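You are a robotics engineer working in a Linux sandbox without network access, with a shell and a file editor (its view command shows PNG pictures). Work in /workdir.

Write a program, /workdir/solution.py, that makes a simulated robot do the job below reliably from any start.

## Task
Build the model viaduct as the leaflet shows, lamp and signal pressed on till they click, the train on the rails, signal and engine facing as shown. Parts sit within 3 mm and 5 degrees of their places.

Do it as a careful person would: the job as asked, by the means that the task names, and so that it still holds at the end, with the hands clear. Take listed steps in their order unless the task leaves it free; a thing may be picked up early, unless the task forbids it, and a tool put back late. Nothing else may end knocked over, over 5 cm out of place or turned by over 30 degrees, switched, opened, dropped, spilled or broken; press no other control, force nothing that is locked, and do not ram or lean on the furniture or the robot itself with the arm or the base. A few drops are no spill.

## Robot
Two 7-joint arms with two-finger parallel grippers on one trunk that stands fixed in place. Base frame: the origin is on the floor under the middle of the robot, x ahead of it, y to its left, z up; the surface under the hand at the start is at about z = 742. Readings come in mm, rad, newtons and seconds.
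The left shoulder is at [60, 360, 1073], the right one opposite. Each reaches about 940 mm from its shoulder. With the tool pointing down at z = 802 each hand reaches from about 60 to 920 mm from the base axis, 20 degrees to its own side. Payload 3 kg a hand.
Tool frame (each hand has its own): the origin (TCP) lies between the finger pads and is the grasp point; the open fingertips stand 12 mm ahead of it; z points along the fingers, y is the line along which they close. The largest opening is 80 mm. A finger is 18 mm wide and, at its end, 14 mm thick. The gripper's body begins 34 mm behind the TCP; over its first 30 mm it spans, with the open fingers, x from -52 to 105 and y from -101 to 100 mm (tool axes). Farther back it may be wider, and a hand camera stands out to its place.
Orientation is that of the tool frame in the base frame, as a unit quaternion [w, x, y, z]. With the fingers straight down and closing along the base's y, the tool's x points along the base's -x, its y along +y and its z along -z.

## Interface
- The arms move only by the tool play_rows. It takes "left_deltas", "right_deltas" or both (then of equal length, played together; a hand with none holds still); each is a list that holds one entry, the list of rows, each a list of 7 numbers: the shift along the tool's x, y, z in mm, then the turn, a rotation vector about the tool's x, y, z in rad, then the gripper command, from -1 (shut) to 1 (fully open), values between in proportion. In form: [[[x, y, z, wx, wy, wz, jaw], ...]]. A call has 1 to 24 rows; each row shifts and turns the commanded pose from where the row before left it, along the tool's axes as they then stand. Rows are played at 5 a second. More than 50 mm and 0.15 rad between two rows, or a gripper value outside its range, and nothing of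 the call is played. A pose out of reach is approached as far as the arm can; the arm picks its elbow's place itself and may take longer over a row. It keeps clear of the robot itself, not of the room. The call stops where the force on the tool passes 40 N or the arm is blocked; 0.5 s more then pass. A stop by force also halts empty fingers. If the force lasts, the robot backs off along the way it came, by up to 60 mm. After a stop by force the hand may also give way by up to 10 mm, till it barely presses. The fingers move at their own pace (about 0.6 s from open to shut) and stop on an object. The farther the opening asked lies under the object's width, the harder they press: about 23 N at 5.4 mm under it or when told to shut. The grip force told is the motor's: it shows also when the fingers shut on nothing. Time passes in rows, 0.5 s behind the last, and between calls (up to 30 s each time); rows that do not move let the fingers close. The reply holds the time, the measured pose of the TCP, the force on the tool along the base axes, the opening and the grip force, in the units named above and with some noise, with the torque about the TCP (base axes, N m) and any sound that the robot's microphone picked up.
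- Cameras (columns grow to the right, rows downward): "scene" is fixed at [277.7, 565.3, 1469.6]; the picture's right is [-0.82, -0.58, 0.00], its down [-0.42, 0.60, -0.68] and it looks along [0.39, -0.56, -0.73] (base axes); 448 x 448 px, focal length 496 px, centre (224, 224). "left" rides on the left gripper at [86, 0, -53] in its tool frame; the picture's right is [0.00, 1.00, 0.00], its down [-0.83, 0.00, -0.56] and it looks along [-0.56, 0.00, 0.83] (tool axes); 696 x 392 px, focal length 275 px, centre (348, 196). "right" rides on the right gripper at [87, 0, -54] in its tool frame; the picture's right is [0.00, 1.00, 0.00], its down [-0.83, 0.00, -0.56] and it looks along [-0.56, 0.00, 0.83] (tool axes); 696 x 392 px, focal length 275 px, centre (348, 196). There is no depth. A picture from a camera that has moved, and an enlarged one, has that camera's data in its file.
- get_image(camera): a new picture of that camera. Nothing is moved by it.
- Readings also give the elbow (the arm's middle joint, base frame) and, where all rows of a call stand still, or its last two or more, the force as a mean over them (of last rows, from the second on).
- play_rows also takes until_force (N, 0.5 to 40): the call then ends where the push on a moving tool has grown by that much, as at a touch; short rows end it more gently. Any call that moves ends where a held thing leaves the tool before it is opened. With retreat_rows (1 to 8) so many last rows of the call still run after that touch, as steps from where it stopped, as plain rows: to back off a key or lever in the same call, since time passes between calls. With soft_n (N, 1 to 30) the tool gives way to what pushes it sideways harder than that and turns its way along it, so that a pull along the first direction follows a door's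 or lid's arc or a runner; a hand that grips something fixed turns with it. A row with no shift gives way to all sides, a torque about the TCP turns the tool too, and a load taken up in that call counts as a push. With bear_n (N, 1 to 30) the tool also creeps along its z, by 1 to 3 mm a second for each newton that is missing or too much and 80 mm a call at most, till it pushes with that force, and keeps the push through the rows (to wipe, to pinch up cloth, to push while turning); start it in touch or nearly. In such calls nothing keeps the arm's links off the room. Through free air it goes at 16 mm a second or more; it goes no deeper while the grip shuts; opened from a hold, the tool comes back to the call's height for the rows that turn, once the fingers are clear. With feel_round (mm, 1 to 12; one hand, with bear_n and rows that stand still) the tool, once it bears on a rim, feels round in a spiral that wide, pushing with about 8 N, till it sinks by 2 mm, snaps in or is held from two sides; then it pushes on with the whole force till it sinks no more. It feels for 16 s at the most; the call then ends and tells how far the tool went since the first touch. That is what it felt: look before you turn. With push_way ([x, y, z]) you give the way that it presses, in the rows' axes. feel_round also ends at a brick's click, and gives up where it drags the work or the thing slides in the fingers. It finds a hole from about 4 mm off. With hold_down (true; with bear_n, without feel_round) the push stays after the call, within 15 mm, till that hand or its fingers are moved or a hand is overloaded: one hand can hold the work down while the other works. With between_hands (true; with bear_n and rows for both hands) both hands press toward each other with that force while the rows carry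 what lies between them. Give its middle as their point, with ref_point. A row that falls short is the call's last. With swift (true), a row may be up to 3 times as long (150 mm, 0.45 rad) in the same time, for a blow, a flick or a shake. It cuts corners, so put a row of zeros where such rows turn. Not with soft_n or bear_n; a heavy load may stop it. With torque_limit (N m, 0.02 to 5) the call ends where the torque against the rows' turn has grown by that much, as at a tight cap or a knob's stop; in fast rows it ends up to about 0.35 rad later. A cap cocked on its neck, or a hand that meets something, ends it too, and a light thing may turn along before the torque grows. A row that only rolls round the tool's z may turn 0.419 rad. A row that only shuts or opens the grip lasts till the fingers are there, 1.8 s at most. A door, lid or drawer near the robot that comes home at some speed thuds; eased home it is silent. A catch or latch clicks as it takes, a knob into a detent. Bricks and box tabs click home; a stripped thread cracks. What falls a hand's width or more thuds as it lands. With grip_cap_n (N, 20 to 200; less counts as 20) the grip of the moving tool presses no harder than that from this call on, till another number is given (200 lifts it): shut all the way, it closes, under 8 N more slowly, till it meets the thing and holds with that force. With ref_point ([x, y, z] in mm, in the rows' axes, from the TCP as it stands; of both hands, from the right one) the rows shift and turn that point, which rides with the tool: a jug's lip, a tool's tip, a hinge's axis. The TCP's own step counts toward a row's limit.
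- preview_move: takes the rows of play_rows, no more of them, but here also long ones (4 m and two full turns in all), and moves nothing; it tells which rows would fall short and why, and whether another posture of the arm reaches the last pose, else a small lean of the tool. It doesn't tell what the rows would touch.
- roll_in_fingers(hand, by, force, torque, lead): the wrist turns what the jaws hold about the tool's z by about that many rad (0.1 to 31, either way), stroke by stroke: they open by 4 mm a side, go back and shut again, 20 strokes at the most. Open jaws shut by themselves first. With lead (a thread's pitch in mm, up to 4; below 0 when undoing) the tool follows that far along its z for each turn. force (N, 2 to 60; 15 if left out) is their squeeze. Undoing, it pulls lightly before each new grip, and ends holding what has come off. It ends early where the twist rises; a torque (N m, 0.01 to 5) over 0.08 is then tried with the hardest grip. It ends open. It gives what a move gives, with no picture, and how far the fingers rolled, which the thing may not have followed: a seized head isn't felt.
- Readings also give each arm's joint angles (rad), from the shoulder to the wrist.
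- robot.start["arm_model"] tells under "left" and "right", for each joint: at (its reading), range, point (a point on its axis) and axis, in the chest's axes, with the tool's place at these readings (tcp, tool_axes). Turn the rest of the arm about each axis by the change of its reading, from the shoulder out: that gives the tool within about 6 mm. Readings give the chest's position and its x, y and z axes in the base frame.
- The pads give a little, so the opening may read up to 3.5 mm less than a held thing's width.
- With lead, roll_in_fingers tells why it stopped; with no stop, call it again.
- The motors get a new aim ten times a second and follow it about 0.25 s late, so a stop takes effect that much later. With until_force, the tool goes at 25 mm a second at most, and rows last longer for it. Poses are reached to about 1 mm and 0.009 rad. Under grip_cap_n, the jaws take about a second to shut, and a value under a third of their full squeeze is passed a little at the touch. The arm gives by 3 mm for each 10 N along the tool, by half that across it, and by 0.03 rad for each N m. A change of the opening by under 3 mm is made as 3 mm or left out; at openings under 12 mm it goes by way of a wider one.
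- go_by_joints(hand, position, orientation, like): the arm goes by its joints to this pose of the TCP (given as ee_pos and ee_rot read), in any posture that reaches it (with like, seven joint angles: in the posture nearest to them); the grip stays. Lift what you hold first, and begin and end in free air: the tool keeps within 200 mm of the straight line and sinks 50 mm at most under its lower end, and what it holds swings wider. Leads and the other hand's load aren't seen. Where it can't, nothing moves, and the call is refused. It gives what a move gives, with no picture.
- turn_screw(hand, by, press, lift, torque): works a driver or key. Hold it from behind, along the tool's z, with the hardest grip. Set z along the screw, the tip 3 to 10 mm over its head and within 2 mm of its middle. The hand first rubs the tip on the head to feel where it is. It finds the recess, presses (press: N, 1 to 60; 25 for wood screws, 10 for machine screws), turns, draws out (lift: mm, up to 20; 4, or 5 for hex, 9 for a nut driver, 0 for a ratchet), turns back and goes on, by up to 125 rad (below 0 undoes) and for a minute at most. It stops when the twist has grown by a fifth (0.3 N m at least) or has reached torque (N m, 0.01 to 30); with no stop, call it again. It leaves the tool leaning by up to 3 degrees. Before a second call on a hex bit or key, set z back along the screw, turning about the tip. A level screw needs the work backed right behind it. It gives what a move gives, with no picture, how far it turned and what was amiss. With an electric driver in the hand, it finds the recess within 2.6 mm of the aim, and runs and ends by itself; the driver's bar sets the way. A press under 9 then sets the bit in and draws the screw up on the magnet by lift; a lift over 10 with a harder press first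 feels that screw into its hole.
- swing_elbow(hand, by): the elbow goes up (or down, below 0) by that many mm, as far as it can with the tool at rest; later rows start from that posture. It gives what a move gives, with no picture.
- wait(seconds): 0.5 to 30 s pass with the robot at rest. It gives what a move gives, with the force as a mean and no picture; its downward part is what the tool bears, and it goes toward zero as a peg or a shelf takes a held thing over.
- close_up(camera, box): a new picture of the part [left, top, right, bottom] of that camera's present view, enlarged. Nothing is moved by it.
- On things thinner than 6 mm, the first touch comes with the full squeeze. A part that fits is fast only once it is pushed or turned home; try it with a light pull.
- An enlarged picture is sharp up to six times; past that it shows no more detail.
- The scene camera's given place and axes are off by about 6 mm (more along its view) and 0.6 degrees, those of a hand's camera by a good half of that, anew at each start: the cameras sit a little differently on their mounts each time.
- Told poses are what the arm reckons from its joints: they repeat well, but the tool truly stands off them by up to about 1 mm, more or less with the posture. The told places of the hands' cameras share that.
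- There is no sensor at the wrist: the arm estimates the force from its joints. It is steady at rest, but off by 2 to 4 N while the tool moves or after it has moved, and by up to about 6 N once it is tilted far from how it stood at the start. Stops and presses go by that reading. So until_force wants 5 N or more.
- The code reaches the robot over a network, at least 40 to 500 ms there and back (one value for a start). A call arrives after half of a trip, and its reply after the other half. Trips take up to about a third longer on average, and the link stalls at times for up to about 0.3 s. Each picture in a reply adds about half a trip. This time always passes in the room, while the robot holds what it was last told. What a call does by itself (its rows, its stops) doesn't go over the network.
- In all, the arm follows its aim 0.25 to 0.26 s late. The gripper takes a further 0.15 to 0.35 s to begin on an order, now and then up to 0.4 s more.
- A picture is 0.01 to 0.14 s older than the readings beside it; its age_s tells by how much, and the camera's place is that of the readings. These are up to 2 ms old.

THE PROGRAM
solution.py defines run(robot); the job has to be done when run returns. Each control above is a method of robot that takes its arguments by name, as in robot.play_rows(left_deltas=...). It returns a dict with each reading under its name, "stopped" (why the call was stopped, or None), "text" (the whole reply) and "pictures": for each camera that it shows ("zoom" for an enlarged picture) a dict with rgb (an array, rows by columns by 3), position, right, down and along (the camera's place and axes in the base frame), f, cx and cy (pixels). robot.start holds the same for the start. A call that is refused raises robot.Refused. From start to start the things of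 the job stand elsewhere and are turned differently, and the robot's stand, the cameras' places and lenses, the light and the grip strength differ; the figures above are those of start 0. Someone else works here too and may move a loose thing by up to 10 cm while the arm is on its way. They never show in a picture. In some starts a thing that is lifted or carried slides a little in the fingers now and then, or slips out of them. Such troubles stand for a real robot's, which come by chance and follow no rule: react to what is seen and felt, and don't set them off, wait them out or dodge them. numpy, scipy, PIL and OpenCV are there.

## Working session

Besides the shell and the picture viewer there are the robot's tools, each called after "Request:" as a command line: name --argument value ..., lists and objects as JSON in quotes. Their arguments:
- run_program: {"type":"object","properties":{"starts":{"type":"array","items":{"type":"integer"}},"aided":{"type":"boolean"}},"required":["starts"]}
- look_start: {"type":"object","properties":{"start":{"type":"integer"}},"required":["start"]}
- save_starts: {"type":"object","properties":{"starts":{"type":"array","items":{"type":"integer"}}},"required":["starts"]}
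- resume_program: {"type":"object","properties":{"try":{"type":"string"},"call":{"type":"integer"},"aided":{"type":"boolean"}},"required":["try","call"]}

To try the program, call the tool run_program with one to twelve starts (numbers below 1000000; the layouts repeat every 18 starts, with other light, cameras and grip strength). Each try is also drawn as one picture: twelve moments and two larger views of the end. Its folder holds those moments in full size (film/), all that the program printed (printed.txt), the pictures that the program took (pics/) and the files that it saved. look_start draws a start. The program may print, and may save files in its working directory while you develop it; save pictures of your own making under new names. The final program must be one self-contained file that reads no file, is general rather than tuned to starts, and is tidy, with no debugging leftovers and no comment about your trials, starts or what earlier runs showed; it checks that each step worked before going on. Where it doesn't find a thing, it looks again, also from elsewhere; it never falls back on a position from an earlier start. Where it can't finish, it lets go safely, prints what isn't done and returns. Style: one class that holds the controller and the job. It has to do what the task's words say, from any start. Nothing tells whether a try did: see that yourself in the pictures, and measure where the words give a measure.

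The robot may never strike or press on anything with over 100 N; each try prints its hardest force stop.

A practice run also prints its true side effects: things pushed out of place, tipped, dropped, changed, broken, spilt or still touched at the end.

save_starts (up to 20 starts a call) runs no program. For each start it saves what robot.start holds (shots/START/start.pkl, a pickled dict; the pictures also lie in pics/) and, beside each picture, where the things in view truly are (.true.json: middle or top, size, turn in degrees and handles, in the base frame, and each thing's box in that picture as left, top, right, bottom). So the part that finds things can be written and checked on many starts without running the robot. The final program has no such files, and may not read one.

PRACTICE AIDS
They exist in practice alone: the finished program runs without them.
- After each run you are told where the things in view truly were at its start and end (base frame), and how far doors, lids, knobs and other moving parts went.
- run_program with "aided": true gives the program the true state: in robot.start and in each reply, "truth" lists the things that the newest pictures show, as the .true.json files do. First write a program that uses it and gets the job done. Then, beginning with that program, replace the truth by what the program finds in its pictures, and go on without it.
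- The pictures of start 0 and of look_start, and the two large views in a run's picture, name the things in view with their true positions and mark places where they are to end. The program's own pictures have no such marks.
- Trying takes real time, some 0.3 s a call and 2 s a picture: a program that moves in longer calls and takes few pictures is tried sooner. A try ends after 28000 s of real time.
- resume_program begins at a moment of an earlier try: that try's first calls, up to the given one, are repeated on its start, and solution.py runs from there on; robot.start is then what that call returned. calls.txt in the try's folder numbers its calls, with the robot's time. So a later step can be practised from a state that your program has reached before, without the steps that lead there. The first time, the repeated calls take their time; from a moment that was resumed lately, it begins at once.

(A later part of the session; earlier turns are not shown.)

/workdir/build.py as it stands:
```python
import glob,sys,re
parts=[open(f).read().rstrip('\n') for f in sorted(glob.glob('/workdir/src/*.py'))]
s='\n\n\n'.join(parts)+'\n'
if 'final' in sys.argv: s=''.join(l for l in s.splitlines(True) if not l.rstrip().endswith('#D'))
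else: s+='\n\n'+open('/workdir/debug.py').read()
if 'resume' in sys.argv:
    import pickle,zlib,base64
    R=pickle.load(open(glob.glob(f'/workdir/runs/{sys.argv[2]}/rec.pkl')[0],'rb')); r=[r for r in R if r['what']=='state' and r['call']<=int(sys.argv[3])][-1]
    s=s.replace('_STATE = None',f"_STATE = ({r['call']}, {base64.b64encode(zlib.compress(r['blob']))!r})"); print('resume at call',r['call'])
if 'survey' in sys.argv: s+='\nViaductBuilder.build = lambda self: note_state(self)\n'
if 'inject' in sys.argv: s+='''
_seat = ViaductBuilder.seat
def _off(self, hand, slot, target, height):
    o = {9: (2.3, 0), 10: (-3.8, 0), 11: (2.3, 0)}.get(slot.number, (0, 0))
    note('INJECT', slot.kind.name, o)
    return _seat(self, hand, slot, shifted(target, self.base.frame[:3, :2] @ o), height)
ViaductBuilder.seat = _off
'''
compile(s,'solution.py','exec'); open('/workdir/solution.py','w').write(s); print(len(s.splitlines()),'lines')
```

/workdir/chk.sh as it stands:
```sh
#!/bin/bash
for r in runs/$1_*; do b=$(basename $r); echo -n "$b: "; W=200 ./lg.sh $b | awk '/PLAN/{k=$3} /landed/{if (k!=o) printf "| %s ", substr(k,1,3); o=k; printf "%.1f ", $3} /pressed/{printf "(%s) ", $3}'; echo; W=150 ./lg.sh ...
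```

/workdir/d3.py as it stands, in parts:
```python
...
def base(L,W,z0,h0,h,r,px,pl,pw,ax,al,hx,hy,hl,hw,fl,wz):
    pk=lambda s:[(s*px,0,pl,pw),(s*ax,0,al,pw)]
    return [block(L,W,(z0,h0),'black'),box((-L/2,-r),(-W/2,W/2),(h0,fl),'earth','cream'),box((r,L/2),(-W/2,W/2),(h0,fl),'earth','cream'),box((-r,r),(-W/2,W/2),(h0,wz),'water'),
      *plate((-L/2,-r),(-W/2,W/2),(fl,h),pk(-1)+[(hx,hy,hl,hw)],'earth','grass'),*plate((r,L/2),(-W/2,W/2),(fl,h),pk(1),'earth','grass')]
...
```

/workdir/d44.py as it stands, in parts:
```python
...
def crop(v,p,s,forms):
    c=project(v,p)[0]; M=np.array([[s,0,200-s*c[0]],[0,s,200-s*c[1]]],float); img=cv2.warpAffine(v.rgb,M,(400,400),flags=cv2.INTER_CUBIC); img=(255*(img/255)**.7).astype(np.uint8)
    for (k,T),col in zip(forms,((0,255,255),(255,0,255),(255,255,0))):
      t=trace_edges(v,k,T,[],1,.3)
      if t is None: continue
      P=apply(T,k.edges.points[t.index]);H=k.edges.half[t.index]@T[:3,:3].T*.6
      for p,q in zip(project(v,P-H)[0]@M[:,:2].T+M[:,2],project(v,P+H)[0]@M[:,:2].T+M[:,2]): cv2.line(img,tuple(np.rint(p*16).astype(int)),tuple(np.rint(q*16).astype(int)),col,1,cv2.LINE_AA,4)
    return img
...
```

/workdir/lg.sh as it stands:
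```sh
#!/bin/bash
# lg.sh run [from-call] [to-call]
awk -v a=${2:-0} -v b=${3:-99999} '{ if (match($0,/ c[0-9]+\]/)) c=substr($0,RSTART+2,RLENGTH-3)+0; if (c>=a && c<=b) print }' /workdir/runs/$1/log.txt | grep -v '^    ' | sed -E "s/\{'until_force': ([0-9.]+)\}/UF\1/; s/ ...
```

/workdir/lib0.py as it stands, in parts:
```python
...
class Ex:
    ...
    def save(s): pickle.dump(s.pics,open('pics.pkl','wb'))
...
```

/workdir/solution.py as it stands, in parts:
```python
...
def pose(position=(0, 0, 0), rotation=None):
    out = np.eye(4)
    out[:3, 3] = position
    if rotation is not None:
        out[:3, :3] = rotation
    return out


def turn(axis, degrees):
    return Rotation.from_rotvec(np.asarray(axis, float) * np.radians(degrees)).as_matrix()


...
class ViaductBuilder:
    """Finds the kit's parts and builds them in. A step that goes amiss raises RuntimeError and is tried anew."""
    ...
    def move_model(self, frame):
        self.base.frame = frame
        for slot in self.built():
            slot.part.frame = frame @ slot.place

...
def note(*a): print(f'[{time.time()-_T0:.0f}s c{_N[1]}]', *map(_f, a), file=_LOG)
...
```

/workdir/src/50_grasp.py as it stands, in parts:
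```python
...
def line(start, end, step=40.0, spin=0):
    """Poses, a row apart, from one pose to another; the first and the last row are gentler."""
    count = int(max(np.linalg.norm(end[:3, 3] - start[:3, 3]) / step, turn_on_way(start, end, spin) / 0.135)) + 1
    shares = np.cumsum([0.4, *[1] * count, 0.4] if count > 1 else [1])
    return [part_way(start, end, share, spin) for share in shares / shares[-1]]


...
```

```bash
cd /workdir; python - <<'EOF'
from PIL import Image
import glob
fs=sorted(glob.glob('runs/003_start0/pics/00[2-9]_*.png')+glob.glob('runs/003_start0/pics/01*_*.png'))
ims=[Image.open(f).convert('RGB') for f in fs]; print([(f[-12:],i.size) for f,i in zip(fs,ims)])
W=460;H=300
S=Image.new('RGB',(W*3,H*4))
for k,i in enumerate(ims):
    i=i.rotate(180); i.thumbnail((W,H)); S.paste(i,(k%3*W,k//3*H))
S.save('v/leaf_sheet.png')
EOF
```

```text
[('002_left.png', (696, 392)), ('003_zoom.png', (696, 392)), ('004_zoom.png', (696, 392)), ('005_zoom.png', (696, 392)), ('006_zoom.png', (696, 392)), ('007_zoom.png', (696, 392)), ('008_zoom.png', (696, 392)), ('009_zoom.png', (696, 392)), ('010_zoom.png', (696, 392)), ('011_zoom.png', (696, 392))]
```

View /workdir/v/leaf_sheet.png

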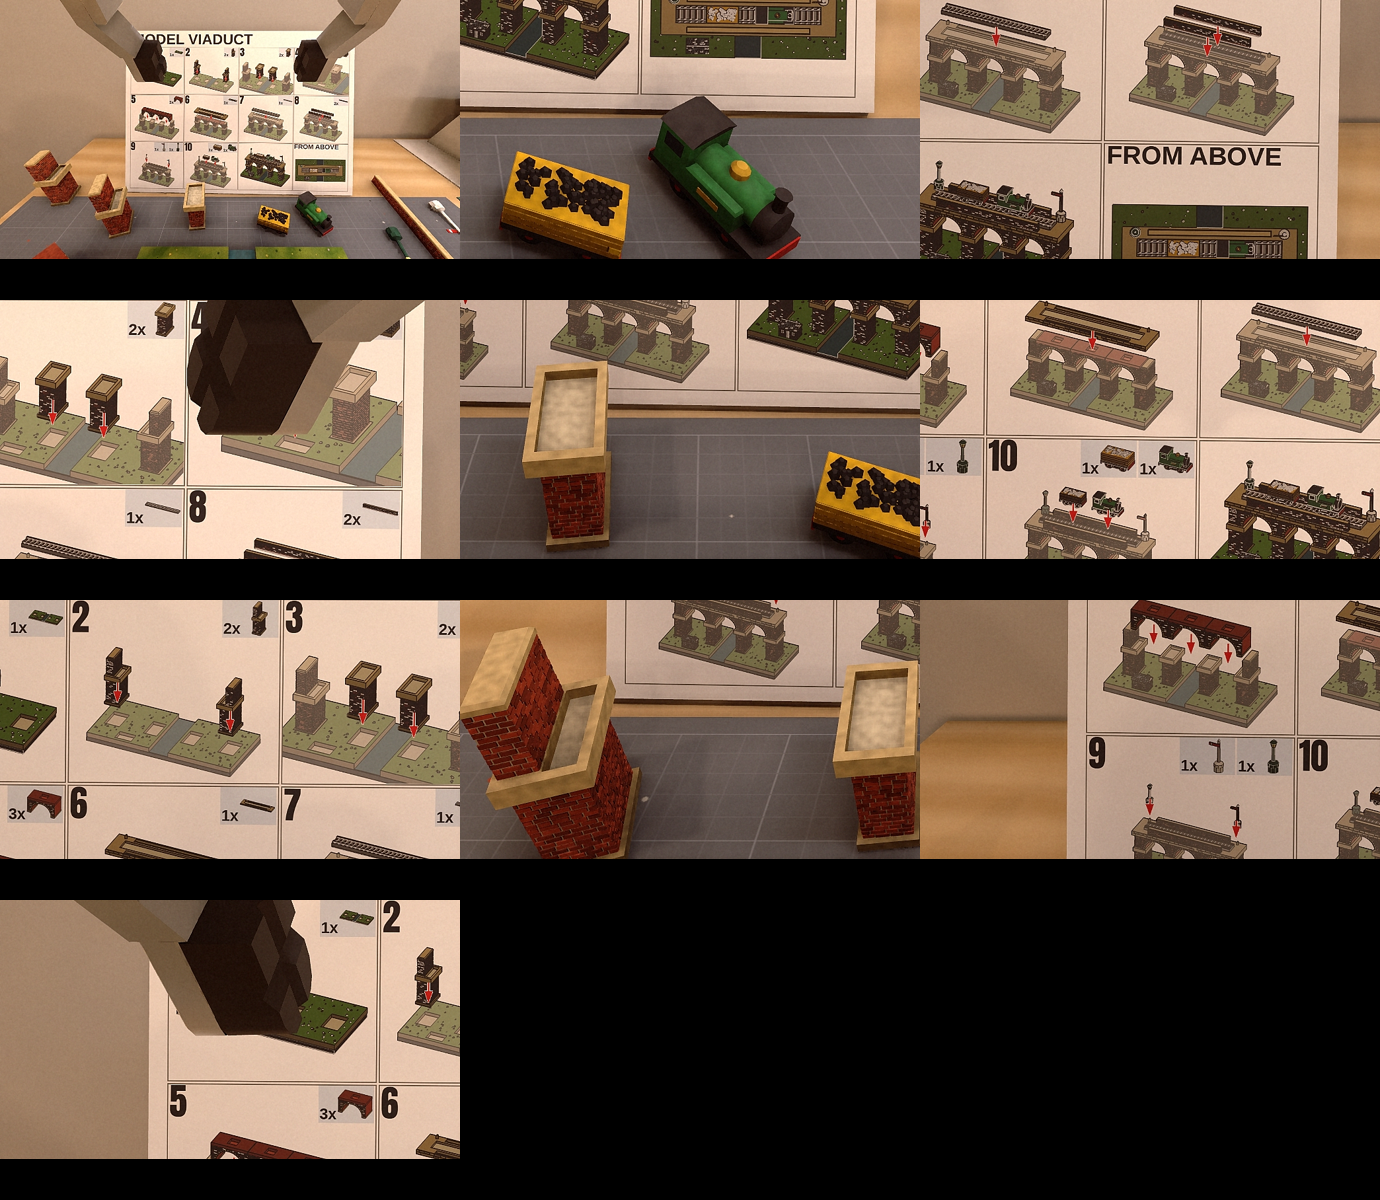

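```bash
cd /workdir; python - <<'EOF'
from PIL import Image, ImageDraw
a=Image.open('runs/003_start0/pics/004_zoom.png').convert('RGB').rotate(180).crop((280,295,600,392)).resize((1600,485),Image.BICUBIC)
b=Image.open('runs/003_start0/pics/003_zoom.png').convert('RGB').rotate(180).crop((275,0,595,100)).resize((1600,500),Image.BICUBIC)
S=Image.new('RGB',(1600,1000)); S.paste(a,(0,0)); S.paste(b,(0,500)); S=S.point(lambda v:min(255,int(255*(v/255)**0.7)))
d=ImageDraw.Draw(S)
for x in range(0,1600,100): d.line((x,485,x,500),fill=(255,255,0)); d.text((x+2,487),str(x),fill=(255,255,255))
S.save('v/leaf_sheet.png')
EOF
```

```text
(no output)
```

View /workdir/v/leaf_sheet.png

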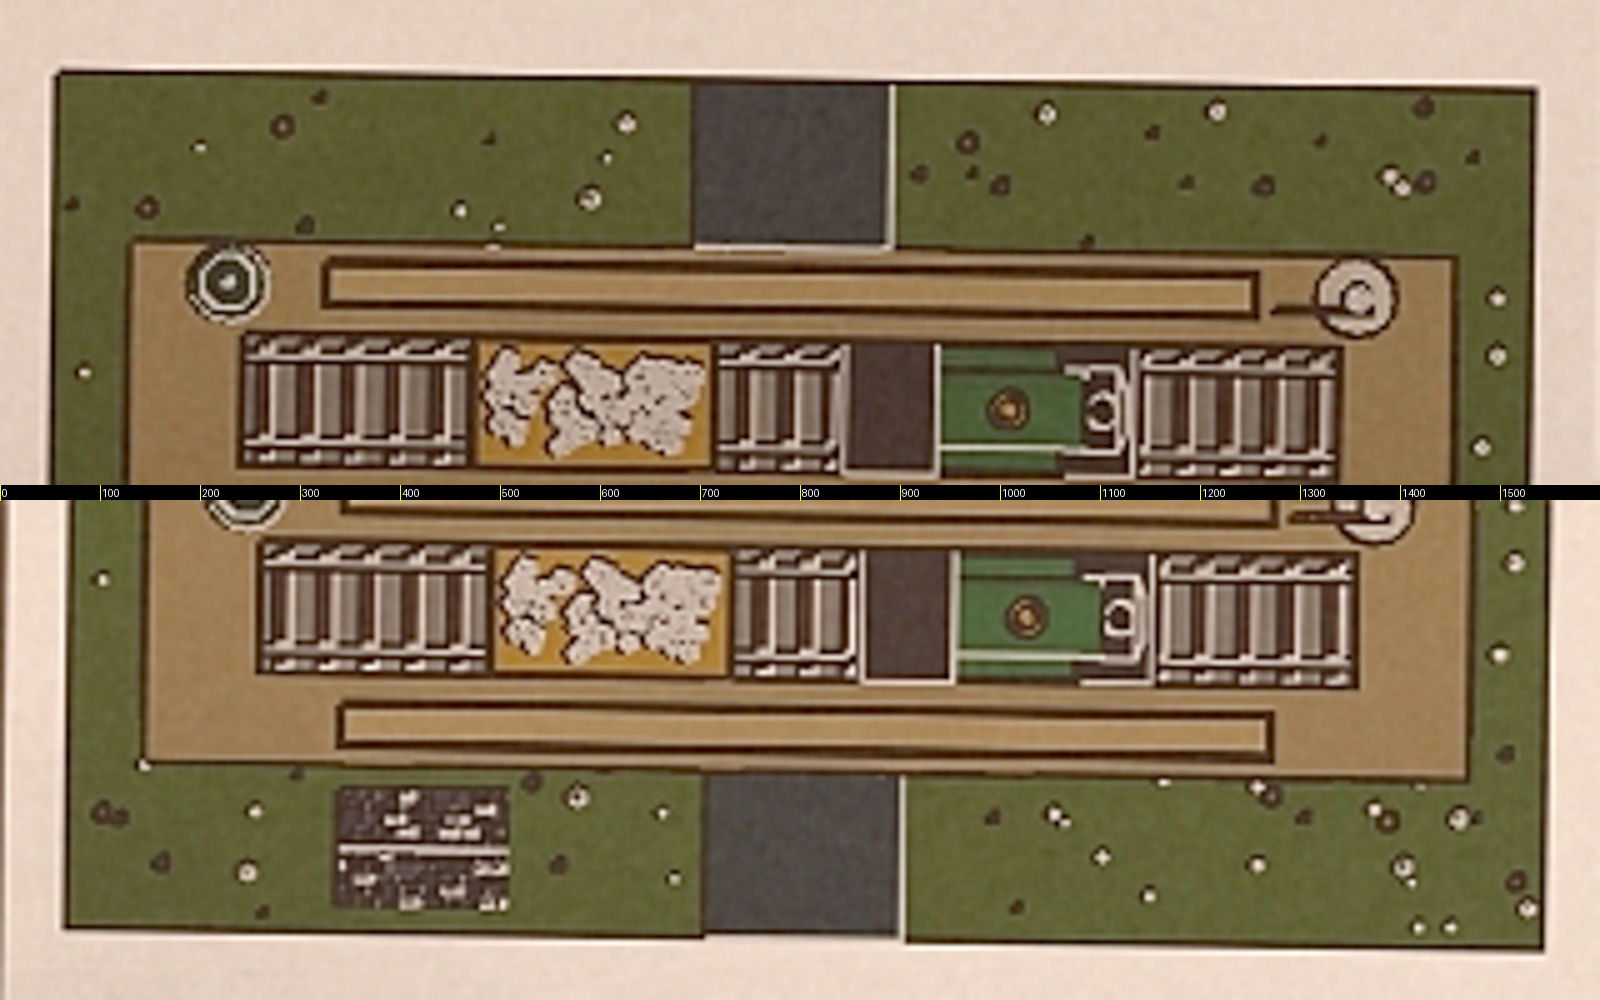

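```bash
cd /workdir; python - <<'EOF'
s=open('build.py').read()
s=s.replace("compile(s,'solution.py'","""if 'stray' in sys.argv: s+='''
_build_in = ViaductBuilder.build_in
_DONE = set()
def _stray(self, hand, slot, twin):
    o = {0: (60, -70, 9), 4: (-45, 30, -6)}.get(slot.number)
    if o and slot.number not in _DONE:
        _DONE.add(slot.number); note('INJECT', slot.kind.name, o); T = self.base.frame
        self.move_model(pose(T[:3, 3] + (o[0], o[1], 0), turn(Z, o[2]) @ T[:3, :3]))
    return _build_in(self, hand, slot, twin)
ViaductBuilder.build_in = _stray
'''
compile(s,'solution.py'""")
open('build.py','w').write(s)
EOF
python reflow.py; python build.py final && python lint.py | tail -3; python build.py stray
```

```text
2615 lines
unused local mishap in build
unused globals {'run'}
unused methods {'__init__', 'run'} unknown attrs set()
2713 lines
```

Request:
run_program --starts '[88,90,91]'

```text
start 88: the program ran to its end; ended at 1529 s after 614 calls; force stops 0; side effects: none; picture: runs/041_start88/film.png
truly, at the start (base frame, mm): scenic river base middle [628.0, -70.0, 750.0], turned -92.0 degrees; tall brick abutment middle [746.0, 246.0, 789.0], turned 117.0 degrees; brick pier middle [681.0, 148.0, 771.0], turned 162.0 degrees; long brick parapet middle [558.0, -337.0, 751.0], turned -83.0 degrees; tall brick abutment middle [611.0, 112.0, 789.0], turned 19.0 degrees; brick pier middle [604.0, 277.0, 771.0], turned -77.0 degrees; long brick parapet middle [689.0, -268.0, 751.0], turned -179.0 degrees; brick arch middle [497.0, 291.0, 762.0], turned 21.0 degrees; brick arch middle [479.0, 139.0, 761.0], turned 6.0 degrees; brick arch middle [603.0, 196.0, 762.0], turned -117.0 degrees; viaduct deck middle [513.0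, -65.0, 753.0], turned -90.0 degrees; railway track middle [503.0, -325.0, 748.0], turned -91.0 degrees; model steam engine middle [742.0, -114.0, 762.0], turned -58.0 degrees; model coal wagon middle [703.0, -401.0, 756.0], turned 107.0 degrees; model lineside hut middle [745.0, 182.0, 757.0], turned -104.0 degrees; model lamp post middle [747.0, -41.0, 748.0], turned 75.0 degrees
truly, at the end (base frame, mm): scenic river base middle [628.0, -70.0, 750.0], turned -92.0 degrees; tall brick abutment middle [631.0, 36.0, 799.0], turned 88.0 degrees; brick pier middle [627.0, -105.0, 781.0], turned 88.0 degrees; long brick parapet middle [650.0, -69.0, 860.0], turned 88.0 degrees; tall brick abutment middle [625.0, -176.0, 799.0], turned -92.0 degrees; brick pier middle [629.0, -35.0, 781.0], turned -92.0 degrees; long brick parapet middle [607.0, -68.0, 860.0], turned 88.0 degrees; brick arch middle [627.0, -140.0, 826.0], turned -92.0 degrees; brick arch middle [629.0, -70.0, 826.0], turned 88.0 degrees; brick arch middle [631.0, 0.0, 826.0], turned -92.0 degrees; viaduct deck middle [628.0, -69.0, 852.0], turned -92.0 degrees; railway track middle [628.0, -69.0, 858.0], turned -92.0 degrees; model steam engine middle [627.0, -105.0, 881.0], turned -91.0 degrees; model coal wagon middle [629.0, -35.0, 875.0], turned -91.0 degrees; model lineside hut middle [586.0, 1.0, 767.0], turned -92.0 degrees; model lamp post middle [653.0, 33.0, 881.0], turned 88.0 degrees

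start 90: the program ran to its end; ended at 1493 s after 613 calls; force stops 0; side effects: none; picture: runs/041_start90/film.png
truly, at the start (base frame, mm): scenic river base middle [643.0, -15.0, 750.0], turned -90.0 degrees; tall brick abutment middle [797.0, 299.0, 789.0], turned 100.0 degrees; brick pier middle [609.0, 278.0, 771.0], turned -57.0 degrees; long brick parapet middle [586.0, -254.0, 751.0], turned -73.0 degrees; tall brick abutment middle [744.0, 169.0, 789.0], turned 107.0 degrees; brick pier middle [754.0, 53.0, 771.0], turned -85.0 degrees; long brick parapet middle [750.0, -282.0, 751.0], turned -3.0 degrees; brick arch middle [463.0, 289.0, 762.0], turned 89.0 degrees; brick arch middle [461.0, 199.0, 761.0], turned 165.0 degrees; brick arch middle [663.0, 199.0, 762.0], turned 60.0 degrees; viaduct deck middle [528.0, -16.0, 753.0], turned -95.0 degrees; railway track middle [486.0, -277.0, 748.0], turned -108.0 degrees; model steam engine middle [751.0, -130.0, 762.0], turned -152.0 degrees; model coal wagon middle [741.0, -65.0, 756.0], turned -110.0 degrees; model lineside hut middle [585.0, 183.0, 757.0], turned 4.0 degrees; model lamp post middle [708.0, -238.0, 748.0], turned 172.0 degrees
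truly, at the end (base frame, mm): scenic river base middle [643.0, -15.0, 750.0], turned -90.0 degrees; tall brick abutment middle [643.0, -121.0, 799.0], turned -90.0 degrees; brick pier middle [643.0, 20.0, 781.0], turned -90.0 degrees; long brick parapet middle [666.0, -15.0, 860.0], turned -90.0 degrees; tall brick abutment middle [643.0, 91.0, 799.0], turned 90.0 degrees; brick pier middle [643.0, -50.0, 781.0], turned -90.0 degrees; long brick parapet middle [623.0, -15.0, 860.0], turned -90.0 degrees; brick arch middle [644.0, -15.0, 826.0], turned 90.0 degrees; brick arch middle [644.0, 55.0, 826.0], turned 90.0 degrees; brick arch middle [644.0, -85.0, 826.0], turned 90.0 degrees; viaduct deck middle [644.0, -15.0, 852.0], turned -90.0 degrees; railway track middle [644.0, -15.0, 858.0], turned -90.0 degrees; model steam engine middle [645.0, -50.0, 881.0], turned -90.0 degrees; model coal wagon middle [644.0, 22.0, 875.0], turned -90.0 degrees; model lineside hut middle [599.0, 55.0, 767.0], turned 90.0 degrees; model lamp post middle [666.0, 88.0, 881.0], turned 90.0 degrees

start 91: the program ran to its end; ended at 1754 s after 735 calls; force stops 0; side effects: none; picture: runs/041_start91/film.png
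truly, at the start (base frame, mm): scenic river base middle [620.0, -82.0, 750.0], turned -86.0 degrees; tall brick abutment middle [733.0, 180.0, 789.0], turned -156.0 degrees; brick pier middle [729.0, 275.0, 771.0], turned 61.0 degrees; long brick parapet middle [565.0, -341.0, 751.0], turned -89.0 degrees; tall brick abutment middle [659.0, 207.0, 789.0], turned -148.0 degrees; brick pier middle [624.0, 104.0, 771.0], turned 24.0 degrees; long brick parapet middle [629.0, -335.0, 751.0], turned -85.0 degrees; brick arch middle [473.0, 259.0, 761.0], turned -29.0 degrees; brick arch middle [488.0, 166.0, 762.0], turned 42.0 degrees; brick arch middle [587.0, 210.0, 762.0], turned -86.0 degrees; viaduct deck middle [463.0, -63.0, 752.0], turned -68.0 degrees; railway track middle [514.0, -323.0, 748.0], turned -85.0 degrees; model steam engine middle [710.0, -389.0, 762.0], turned -139.0 degrees; model coal wagon middle [688.0, -317.0, 756.0], turned -170.0 degrees; model lineside hut middle [734.0, 35.0, 757.0], turned -25.0 degrees; model lamp post middle [781.0, -419.0, 748.0], turned -71.0 degrees
truly, at the end (base frame, mm): scenic river base middle [620.0, -82.0, 750.0], turned -86.0 degrees; tall brick abutment middle [614.0, 23.0, 799.0], turned 94.0 degrees; brick pier middle [619.0, -47.0, 781.0], turned -87.0 degrees; long brick parapet middle [643.0, -82.0, 860.0], turned 93.0 degrees; tall brick abutment middle [627.0, -188.0, 799.0], turned -86.0 degrees; brick pier middle [623.0, -118.0, 781.0], turned 94.0 degrees; long brick parapet middle [601.0, -85.0, 860.0], turned -87.0 degrees; brick arch middle [620.0, -82.0, 826.0], turned -87.0 degrees; brick arch middle [625.0, -153.0, 826.0], turned 93.0 degrees; brick arch middle [617.0, -13.0, 826.0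], turned -86.0 degrees; viaduct deck middle [622.0, -83.0, 852.0], turned -87.0 degrees; railway track middle [622.0, -83.0, 858.0], turned -86.0 degrees; model steam engine middle [624.0, -118.0, 881.0], turned -87.0 degrees; model coal wagon middle [619.0, -48.0, 875.0], turned 94.0 degrees; model lineside hut middle [572.0, -15.0, 767.0], turned 94.0 degrees; model lamp post middle [637.0, 21.0, 881.0], turned 92.0 degrees
```

```bash
cd /workdir; for r in 041_start88 041_start90 041_start91; do echo $r; W=230 ./lg.sh $r | grep -E "INJECT|model|MISHAP"; done; ./chk.sh 041 | grep start | cut -c1-400
```

```text
041_start88
[c120] INJECT abutment (60, -70, 9)
[c122] model v30 <682.8,-136.6,743.1 yaw-82.5 tilt0.1> 0.26 <671.2,-130.7,742.5 yaw-88.6 tilt0.1> 0.28 <666.1,-107.7,741.9 yaw-91.8 tilt0.0> 0.30
[c122] MISHAP the model is not where it was
[c132] model v32 <683.5,-136.3,742.7 yaw-82.1 tilt0.0> 0.30 <672.0,-136.8,743.0 yaw-88.1 tilt0.0> 0.26 <665.9,-137.2,742.7 yaw-91.5 tilt0.1> 0.31
[c132] model v32 <623.6,-223.8,742.0 yaw-91.3 tilt0.5> 0.49 <623.3,-223.8,742.0 yaw-91.5 tilt0.6> 0.43 <623.6,-188.0,742.1 yaw-92.2 tilt0.5> 0.29
[c132] model v32 <625.4,-140.5,741.5 yaw-91.9 tilt0.4> 0.50 <625.4,-140.5,741.5 yaw-91.9 tilt0.4> 0.45 <625.4,-140.5,741.5 yaw-91.9 tilt0.4> 0.40
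[c132] model found 2 0.87 <627.7,-70.7,741.9 yaw-91.8 tilt0.6> <687.7,-140.7,742.0 yaw-82.8 tilt0.0>
[c241] INJECT hut (-45, 30, -6)
[c244] model v64 <587.4,-40.0,742.3 yaw-98.4 tilt0.0> 0.35 <568.8,-25.9,742.4 yaw-93.9 tilt0.0> 0.34 <550.0,-23.1,742.0 yaw-104.7 tilt0.1> 0.20
[c244] MISHAP the model is not where it was
[c258] model v66 <584.2,-38.8,742.2 yaw-96.3 tilt0.1> 0.33 <589.2,-40.7,741.3 yaw-93.4 tilt0.0> 0.30 <622.9,-70.7,742.6 yaw-94.8 tilt0.3> 0.38
[c258] model v66 <622.8,-224.4,741.4 yaw-91.8 tilt0.2> 0.41 <622.8,-224.3,741.5 yaw-91.8 tilt0.2> 0.36 <622.7,-224.1,741.3 yaw-91.8 tilt0.2> 0.31
[c258] model v66 <547.3,-68.1,742.1 yaw-91.7 tilt0.5> 0.33 <542.5,-64.6,741.2 yaw-97.1 tilt0.5> 0.21 <587.1,-69.3,741.8 yaw-91.9 tilt0.4> 0.31
[c258] model found 2 0.81 <627.6,-70.6,742.0 yaw-91.8 tilt0.4> <582.8,-39.6,742.3 yaw-97.8 tilt0.0>
[c264] model v69 <627.2,-70.6,742.6 yaw-91.8 tilt0.2> 0.74 <627.2,-70.6,742.6 yaw-91.8 tilt0.2> 0.69 <627.2,-70.6,742.6 yaw-91.8 tilt0.2> 0.64
041_start90
[c83] INJECT abutment (60, -70, 9)
[c85] model v26 <699.9,-80.3,741.7 yaw-81.2 tilt0.0> 0.33 <689.8,-79.4,741.9 yaw-87.0 tilt0.0> 0.26 <728.2,-129.0,741.9 yaw-85.8 tilt0.1> 0.26
[c85] MISHAP the model is not where it was
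[c97] model v28 <699.2,-80.8,743.1 yaw-81.5 tilt0.0> 0.31 <690.1,-100.6,742.1 yaw-86.1 tilt0.1> 0.25 <726.4,-114.2,741.5 yaw-88.2 tilt0.1> 0.22
[c97] model v28 <644.3,-168.2,741.1 yaw-89.5 tilt0.4> 0.48 <644.3,-168.2,741.1 yaw-89.5 tilt0.4> 0.43 <643.3,-133.4,741.1 yaw-90.0 tilt0.2> 0.33
[c97] model v28 <643.5,-85.1,741.0 yaw-90.0 tilt0.4> 0.51 <643.5,-85.1,741.0 yaw-90.0 tilt0.4> 0.46 <643.5,-49.9,741.7 yaw-89.9 tilt0.3> 0.35
[c97] model found 2 0.92 <643.3,-15.2,741.4 yaw-89.9 tilt0.2> <703.2,-84.5,742.0 yaw-80.8 tilt0.0>
[c211] INJECT hut (-45, 30, -6)
[c215] model v58 <593.6,12.3,742.5 yaw-96.6 tilt0.4> 0.33 <605.0,28.6,742.5 yaw-95.6 tilt0.3> 0.32 <627.1,-0.8,742.3 yaw-86.9 tilt0.4> 0.25
[c215] MISHAP the model is not where it was
[c225] model v60 <597.7,15.8,742.7 yaw-94.3 tilt0.3> 0.34 <599.3,25.8,741.7 yaw-89.7 tilt0.5> 0.35 <642.3,-14.5,742.0 yaw-90.4 tilt0.2> 0.62
[c225] model v60 <643.8,-167.9,741.7 yaw-89.4 tilt0.5> 0.38 <644.8,-168.4,742.0 yaw-88.7 tilt0.5> 0.30 <644.4,-131.7,740.8 yaw-89.0 tilt0.9> 0.32
[c225] model v60 <561.8,-14.3,742.7 yaw-90.1 tilt0.4> 0.30 <561.3,-14.1,742.1 yaw-90.3 tilt0.5> 0.26 <599.6,-14.7,741.5 yaw-89.8 tilt0.1> 0.32
[c225] model found 2 0.86 <642.8,-14.5,742.1 yaw-89.8 tilt0.3> <598.0,15.6,742.7 yaw-95.8 tilt0.4>
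041_start91
[c57] MISHAP the fingers met something on their way to the signal
[c100] INJECT abutment (60, -70, 9)
[c102] model v32 <679.8,-155.1,742.7 yaw-78.9 tilt0.1> 0.37 <669.8,-143.8,742.8 yaw-83.4 tilt0.0> 0.29 <673.3,-195.0,742.3 yaw-84.5 tilt0.1> 0.25
[c102] MISHAP the model is not where it was
[c112] model v34 <679.8,-148.9,742.2 yaw-78.6 tilt0.0> 0.27 <667.0,-144.7,741.9 yaw-83.9 tilt0.0> 0.22 <663.1,-122.2,742.3 yaw-86.5 tilt0.1> 0.24
[c112] model v34 <627.6,-236.1,742.5 yaw-88.0 tilt0.3> 0.39 <627.6,-236.1,742.5 yaw-88.0 tilt0.3> 0.34 <627.6,-236.1,742.5 yaw-88.0 tilt0.3> 0.29
[c112] model v34 <625.4,-156.8,743.6 yaw-86.6 tilt0.6> 0.51 <625.4,-156.8,743.6 yaw-86.6 tilt0.6> 0.46 <625.4,-156.8,743.6 yaw-86.6 tilt0.6> 0.41
[c112] model found 2 0.92 <620.9,-83.0,742.3 yaw-86.4 tilt0.5> <681.0,-152.5,742.1 yaw-77.5 tilt0.0>
[c252] INJECT hut (-45, 30, -6)
[c254] model v64 <571.5,-47.7,742.2 yaw-93.8 tilt0.1> 0.34 <559.5,-44.0,742.4 yaw-92.1 tilt0.1> 0.36 <557.4,-49.2,741.9 yaw-82.9 tilt0.1> 0.23
[c254] MISHAP the model is not where it was
[c263] model v66 <579.8,-54.5,742.2 yaw-93.8 tilt0.2> 0.29 <578.0,-55.2,740.9 yaw-86.8 tilt0.4> 0.27 <599.8,-82.1,742.1 yaw-97.3 tilt0.1> 0.31
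[c263] model v66 <572.9,-93.9,741.7 yaw-68.4 tilt0.5> 0.36 <572.8,-93.7,741.6 yaw-68.4 tilt0.5> 0.31 <616.5,-82.7,743.0 yaw-83.7 tilt0.4> 0.43
[c263] model v66 <629.3,-235.5,742.6 yaw-87.2 tilt0.6> 0.38 <629.1,-235.6,742.5 yaw-87.4 tilt0.6> 0.34 <628.7,-236.1,743.3 yaw-87.5 tilt0.7> 0.27
[c263] model found 2 0.84 <620.9,-82.5,742.7 yaw-86.3 tilt0.0> <575.3,-51.9,742.0 yaw-92.4 tilt0.1>
[c727] model v152 <621.1,-81.7,742.7 yaw-86.4 tilt0.8> 0.80 <621.1,-81.7,742.7 yaw-86.4 tilt0.8> 0.75
041_start88: | abu 0.2 -0.2 | pie 0.3 -0.2 | hut 0.4 | arc -1.0 0.9 0.1 | dec -0.0 | tra -0.9 1.7 -0.9 | par 0.2 3.2 0.1 -0.7 2.0 -0.9 | lam 0.1 (True) | sig 0.5 (True) | wag 0.2 | eng -0.9 
041_start90: | abu 0.8 0.6 | pie 0.5 0.8 | hut 0.2 | arc 0.0 0.6 0.0 | dec -0.4 | tra -0.4 1.4 -0.5 | par -0.0 2.3 -0.0 -0.5 2.1 -0.9 | lam -1.5 (True) | sig 2.1 (True) | wag 0.1 | eng -0.2 
041_start91: | abu 5.8 6.9 6.7 6.4 0.9 -0.3 | pie 0.2 0.6 | hut 0.7 | arc 0.1 0.0 0.4 | dec -0.8 | tra -0.6 -0.7 0.7 0.5 -0.3 0.6 1.7 0.3 2.9 3.1 2.9 2.8 2.9 2.7 3.1 2.6 3.0 2.8 2.9 2.9 3.0 2.8 2.9 2.7 -0.1 2.7 0.0 | par 0.1 2.6 -0.2 1.9 2.6 -0.4 | lam 1.8 (True) | sig 2.5 (True) | wag 0.1 | eng -0.4 
```

```bash
cd /workdir; W=220 ./lg.sh 041_start91 48 100 | head -70
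```

```text
[c48] play r 6 t=94 [ 715.4 -89.6 1072.7] err [-0.4 -0.2 1. ] 0.20 F [-0.7, -0.1, -2.3] gap 79.90 el 1352 
[c49] calibrate right 4 6 [ 1.9 -2.6 1.6] 0.95 <620.5,-82.7,742.0 yaw-86.4 tilt0.0>
[c49] found track 0.94 <514.5,-323.8,742.2 yaw94.6 tilt0.5>
[c49] found deck 0.84 <464.1,-63.2,741.0 yaw-68.4 tilt0.9>
[c49] found arch 0.71 <489.7,167.0,741.1 yaw41.9 tilt0.5>
[c49] found arch 0.68 <474.1,259.5,741.0 yaw150.7 tilt1.3>
[c49] found arch 0.62 <587.8,210.2,742.0 yaw93.8 tilt0.5>
[c49] found parapet 0.87 <566.1,-341.3,741.8 yaw91.0 tilt1.7>
[c49] found lamp 0.83 <772.8,-395.6,750.3 yaw109.4 tilt94.5>
[c49] found parapet 0.82 <629.9,-335.5,742.3 yaw94.6 tilt1.6>
[c49] found pier 0.76 <729.3,275.3,742.6 yaw61.2 tilt0.7>
[c49] found pier 0.75 <625.1,105.4,742.0 yaw24.8 tilt1.2>
[c49] found abutment 0.71 <659.0,206.6,742.6 yaw-147.6 tilt0.3>
[c49] found hut 0.71 <735.1,35.6,742.2 yaw154.8 tilt1.1>
[c49] found signal 0.66 <686.6,-58.0,750.2 yaw148.1 tilt95.5>
[c49] found abutment 0.66 <732.8,180.5,742.5 yaw-156.0 tilt0.5>
[c49] found engine 0.61 <710.5,-389.4,742.7 yaw-139.7 tilt0.6>
[c49] found wagon 0.46 <688.2,-316.8,743.3 yaw10.1 tilt0.2>
[c49] world [ 469. -445. 799. 315.] []
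[c49] state 261
[c49] PLAN signal left cost 32.48 w 4.60 lean 6 6 from <686.6,-58.0,750.2 yaw148.1 tilt95.5> to <394.3,-273.9,748.2 yaw28.1 tilt95.5>
[c50] play l 1 t=126 [ 380.3 480.2 1060.1] err [-0.1 0.3 0.3] 0.00 F [1.1, 0.1, 0.0] gap 16.70 el 1375 
[c51] play r 24 t=132 [ 501.4 -337.7 1064.6] err [-0.8 0.1 0.2] 0.25 F [-0.5, -1.7, -0.3] gap 79.90 el 1397 
[c52] play r 14 t=135 [ 380.5 -480.6 1059.5] err [ 0.5 -0.6 -0.5] 0.11 F [-1.0, -0.7, -1.1] gap 79.90 el 1374 
[c53] play l 22 t=141 [700.2 -33.9 807. ] err [-2.6 -1.9 1.3] 0.31 F [1.4, -0.1, 1.0] gap 16.70 el 1173 
[c54] loose v21 signal 0.93 <686.0,-57.8,751.5 yaw147.6 tilt96.9> d [-0.4 -0. 0.8] [-1.7 -0.2 -0.5]
[c55] play l 4 UF10 t=143 [700.6 -32.9 792. ] err [-1.2 -1.5 0.7] 0.26 F [1.9, 0.1, 1.4] gap 16.70 el 1167 
[c56] play l 10 UF7 t=146 [701.1 -32.8 770.1] err [-1.1 -1.2 -0. ] 0.45 F [1.7, -1.2, 0.7] gap 16.70 el 1152 STOP9
[c57] play l 5 UF7 t=147 [701.6 -33. 770. ] err [-0.6 -1.4 0. ] 0.55 F [2.1, -0.8, 0.9] gap 16.70 el 1152 STOP3
[c57] MISHAP the fingers met something on their way to the signal
[c58] play l 7 t=149 [700.6 -32. 814.4] err [-0.8 -0.9 -0.6] 0.37 F [-1.2, 0.5, 0.0] gap 16.70 el 1179 
[c58] state 261
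[c59] play l 22 t=154 [ 381.2 481.1 1059.3] err [ 1.2 1.1 -0.7] 0.28 F [0.8, 0.1, -0.5] gap 16.70 el 1376 
[c60] play r 14 t=158 [ 641.7 -35.8 1005. ] err [-0.9 0.7 -0.5] 0.41 F [-2.3, -2.0, -0.4] gap 79.90 el 1290 
[c62] play r 14 t=162 [ 702.9 -50.3 1011.4] err [-1. 0.9 -0.7] 0.24 F [-0.3, -2.0, -1.8] gap 79.90 el 1237 
[c64] play r 14 t=167 [ 708.4 -35.9 1012.5] err [-0.7 0.7 0. ] 0.29 F [0.0, -2.2, -1.8] gap 79.90 el 1296 
[c65] review wagon 0.47 <688.7,-317.3,743.3 yaw10.8 tilt1.5>
[c65] review deck 0.84 <464.2,-63.3,741.1 yaw-68.4 tilt0.9>
[c65] review arch 0.69 <587.1,209.3,741.9 yaw94.2 tilt0.6>
[c65] review hut 0.63 <734.7,35.4,742.2 yaw155.3 tilt0.9>
[c65] review pier 0.77 <624.1,104.5,742.6 yaw24.7 tilt0.7>
[c65] review abutment 0.75 <732.2,180.0,743.0 yaw-156.4 tilt0.6>
[c65] review abutment 0.75 <658.6,206.0,743.0 yaw-147.7 tilt0.7>
[c66] play r 24 t=177 [701.1 -36.4 920. ] err [ 0.1 0. -0.3] 0.19 F [0.4, -1.2, 0.2] gap 79.90 el 1253 
[c67] play r 15 t=181 [696.7 -36.4 863.9] err [0.5 0.1 0.4] 0.51 F [-0.5, -1.8, -1.8] gap 79.90 el 1214 
[c69] play r 12 t=185 [704.8 -35. 863.3] err [ 0.1 -0.7 -0.5] 0.50 F [-1.9, -2.7, -0.5] gap 79.90 el 1189 
[c71] play r 21 t=190 [705.6 -38.7 864.3] err [ 0.8 -0. 0.5] 0.39 F [-0.9, -0.1, -0.4] gap 79.90 el 1237 
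[c73] play r 24 t=197 [690.9 -37.3 862.1] err [ 0.5 0.2 -0.1] 0.39 F [-0.9, -0.5, -0.5] gap 79.90 el 1253 
[c74] play r 21 t=202 [677.9 -36.5 860.3] err [ 0.4 0. -0.4] 0.41 F [1.6, -0.5, -1.2] gap 79.90 el 1261 
[c75] closely signal [703.9 -36.5 747.8] 4 [0.0, 0.78] <685.1,-57.2,753.5 yaw147.1 tilt97.3>
[c75] state 261
[c75] PLAN signal left cost 34.74 w 4.60 lean 22 22 from <685.1,-57.2,753.5 yaw147.1 tilt97.3> to <394.7,-213.9,749.8 yaw27.1 tilt97.3>
[c76] play r 24 t=238 [ 487.3 -323.5 994.9] err [ 1.2 -1.5 0.8] 0.63 F [-0.6, -3.5, -1.9] gap 79.90 el 1371 
[c77] play r 13 t=242 [ 381.8 -480.9 1060.9] err [ 1.8 -0.9 0.9] 0.58 F [-2.2, -1.5, -1.8] gap 79.90 el 1291 
[c78] play r 1 t=243 [ 381.8 -481. 1060.9] err [ 0.9 -0.6 0.5] 0.58 F [-2.2, -1.7, -1.7] gap 79.90 el 1291 
[c79] straighten right None
[c80] play l 23 t=254 [702. -29.6 809. ] err [-1.4 -0.8 -0.6] 0.29 F [2.0, -0.2, 1.9] gap 16.70 el 1165 
[c81] loose v29 signal 0.97 <686.7,-56.5,752.3 yaw147.5 tilt95.6> d [ 1.6 0.8 -0.3] [ 0.6 -2.1 0.3]
[c82] play l 4 UF10 t=256 [703.7 -28.4 794.7] err [-0.1 -0.8 0.3] 0.36 F [0.4, 0.3, 0.6] gap 16.70 el 1161 
[c83] play l 9 UF7 t=259 [704.4 -29. 758.9] err [-0.1 -1. -0.5] 0.40 F [0.8, -0.7, 2.4] gap 16.70 el 1137 
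[c84] play l 1 t=260 [704.5 -29.1 759.3] err [-0. -1.1 -0.1] 0.40 F [0.7, -0.4, 2.4] gap 3.10 el 1137 
[c85] play l 5 t=262 [704.2 -28.2 784.4] err [-0.3 0.3 0.1] 0.40 F [1.2, 0.2, 0.4] gap 3.10 el 1155 
[c86] play l 24 t=268 [ 428.7 -229.9 774.6] err [-0.4 1.1 1.1] 0.07 F [1.3, 1.4, 1.1] gap 3.10 el 1117 
[c87] play l 3 t=269 [ 408.9 -242.3 781.1] err [-0.9 0.8 0.3] 0.47 F [0.2, -1.2, -0.1] gap 3.10 el 1119 
[c88] load v30 signal 0.62 <393.7,-212.3,775.3 yaw26.7 tilt97.9> d [-0.7 -0.4 0. ] [ 0.1 1.5 -0.1]
[c89] play l 4 UF10 t=272 [ 409.8 -242.7 766. ] err [-0.5 -0. 1. ] 0.44 F [1.8, -0.6, 1.2] gap 3.10 el 1114 
[c90] play l 13 UF5 t=275 [ 410.2 -242.6 757.2] err [-0.1 0.1 0. ] 0.44 F [2.2, -0.5, 1.9] gap 3.10 el 1108 STOP10
[c91] play l 1 t=276 [ 410.1 -242.6 757.2] err [-0.2 0.1 0. ] 0.44 F [2.3, -0.6, 2.0] gap 17.00 el 1108 
[c92] play l 7 t=278 [ 409.1 -243.3 802.6] err [-0.2 -0.2 0.4] 0.45 F [1.0, -1.0, 0.2] gap 17.00 el 1136 
[c92] state 286
```

```bash
cd /workdir; rm -rf src_042; cp -r src src_042; python build.py; df -h /workdir | tail -1
```

```text
2703 lines
/dev/vda        252G   14G   68G  17% /
```

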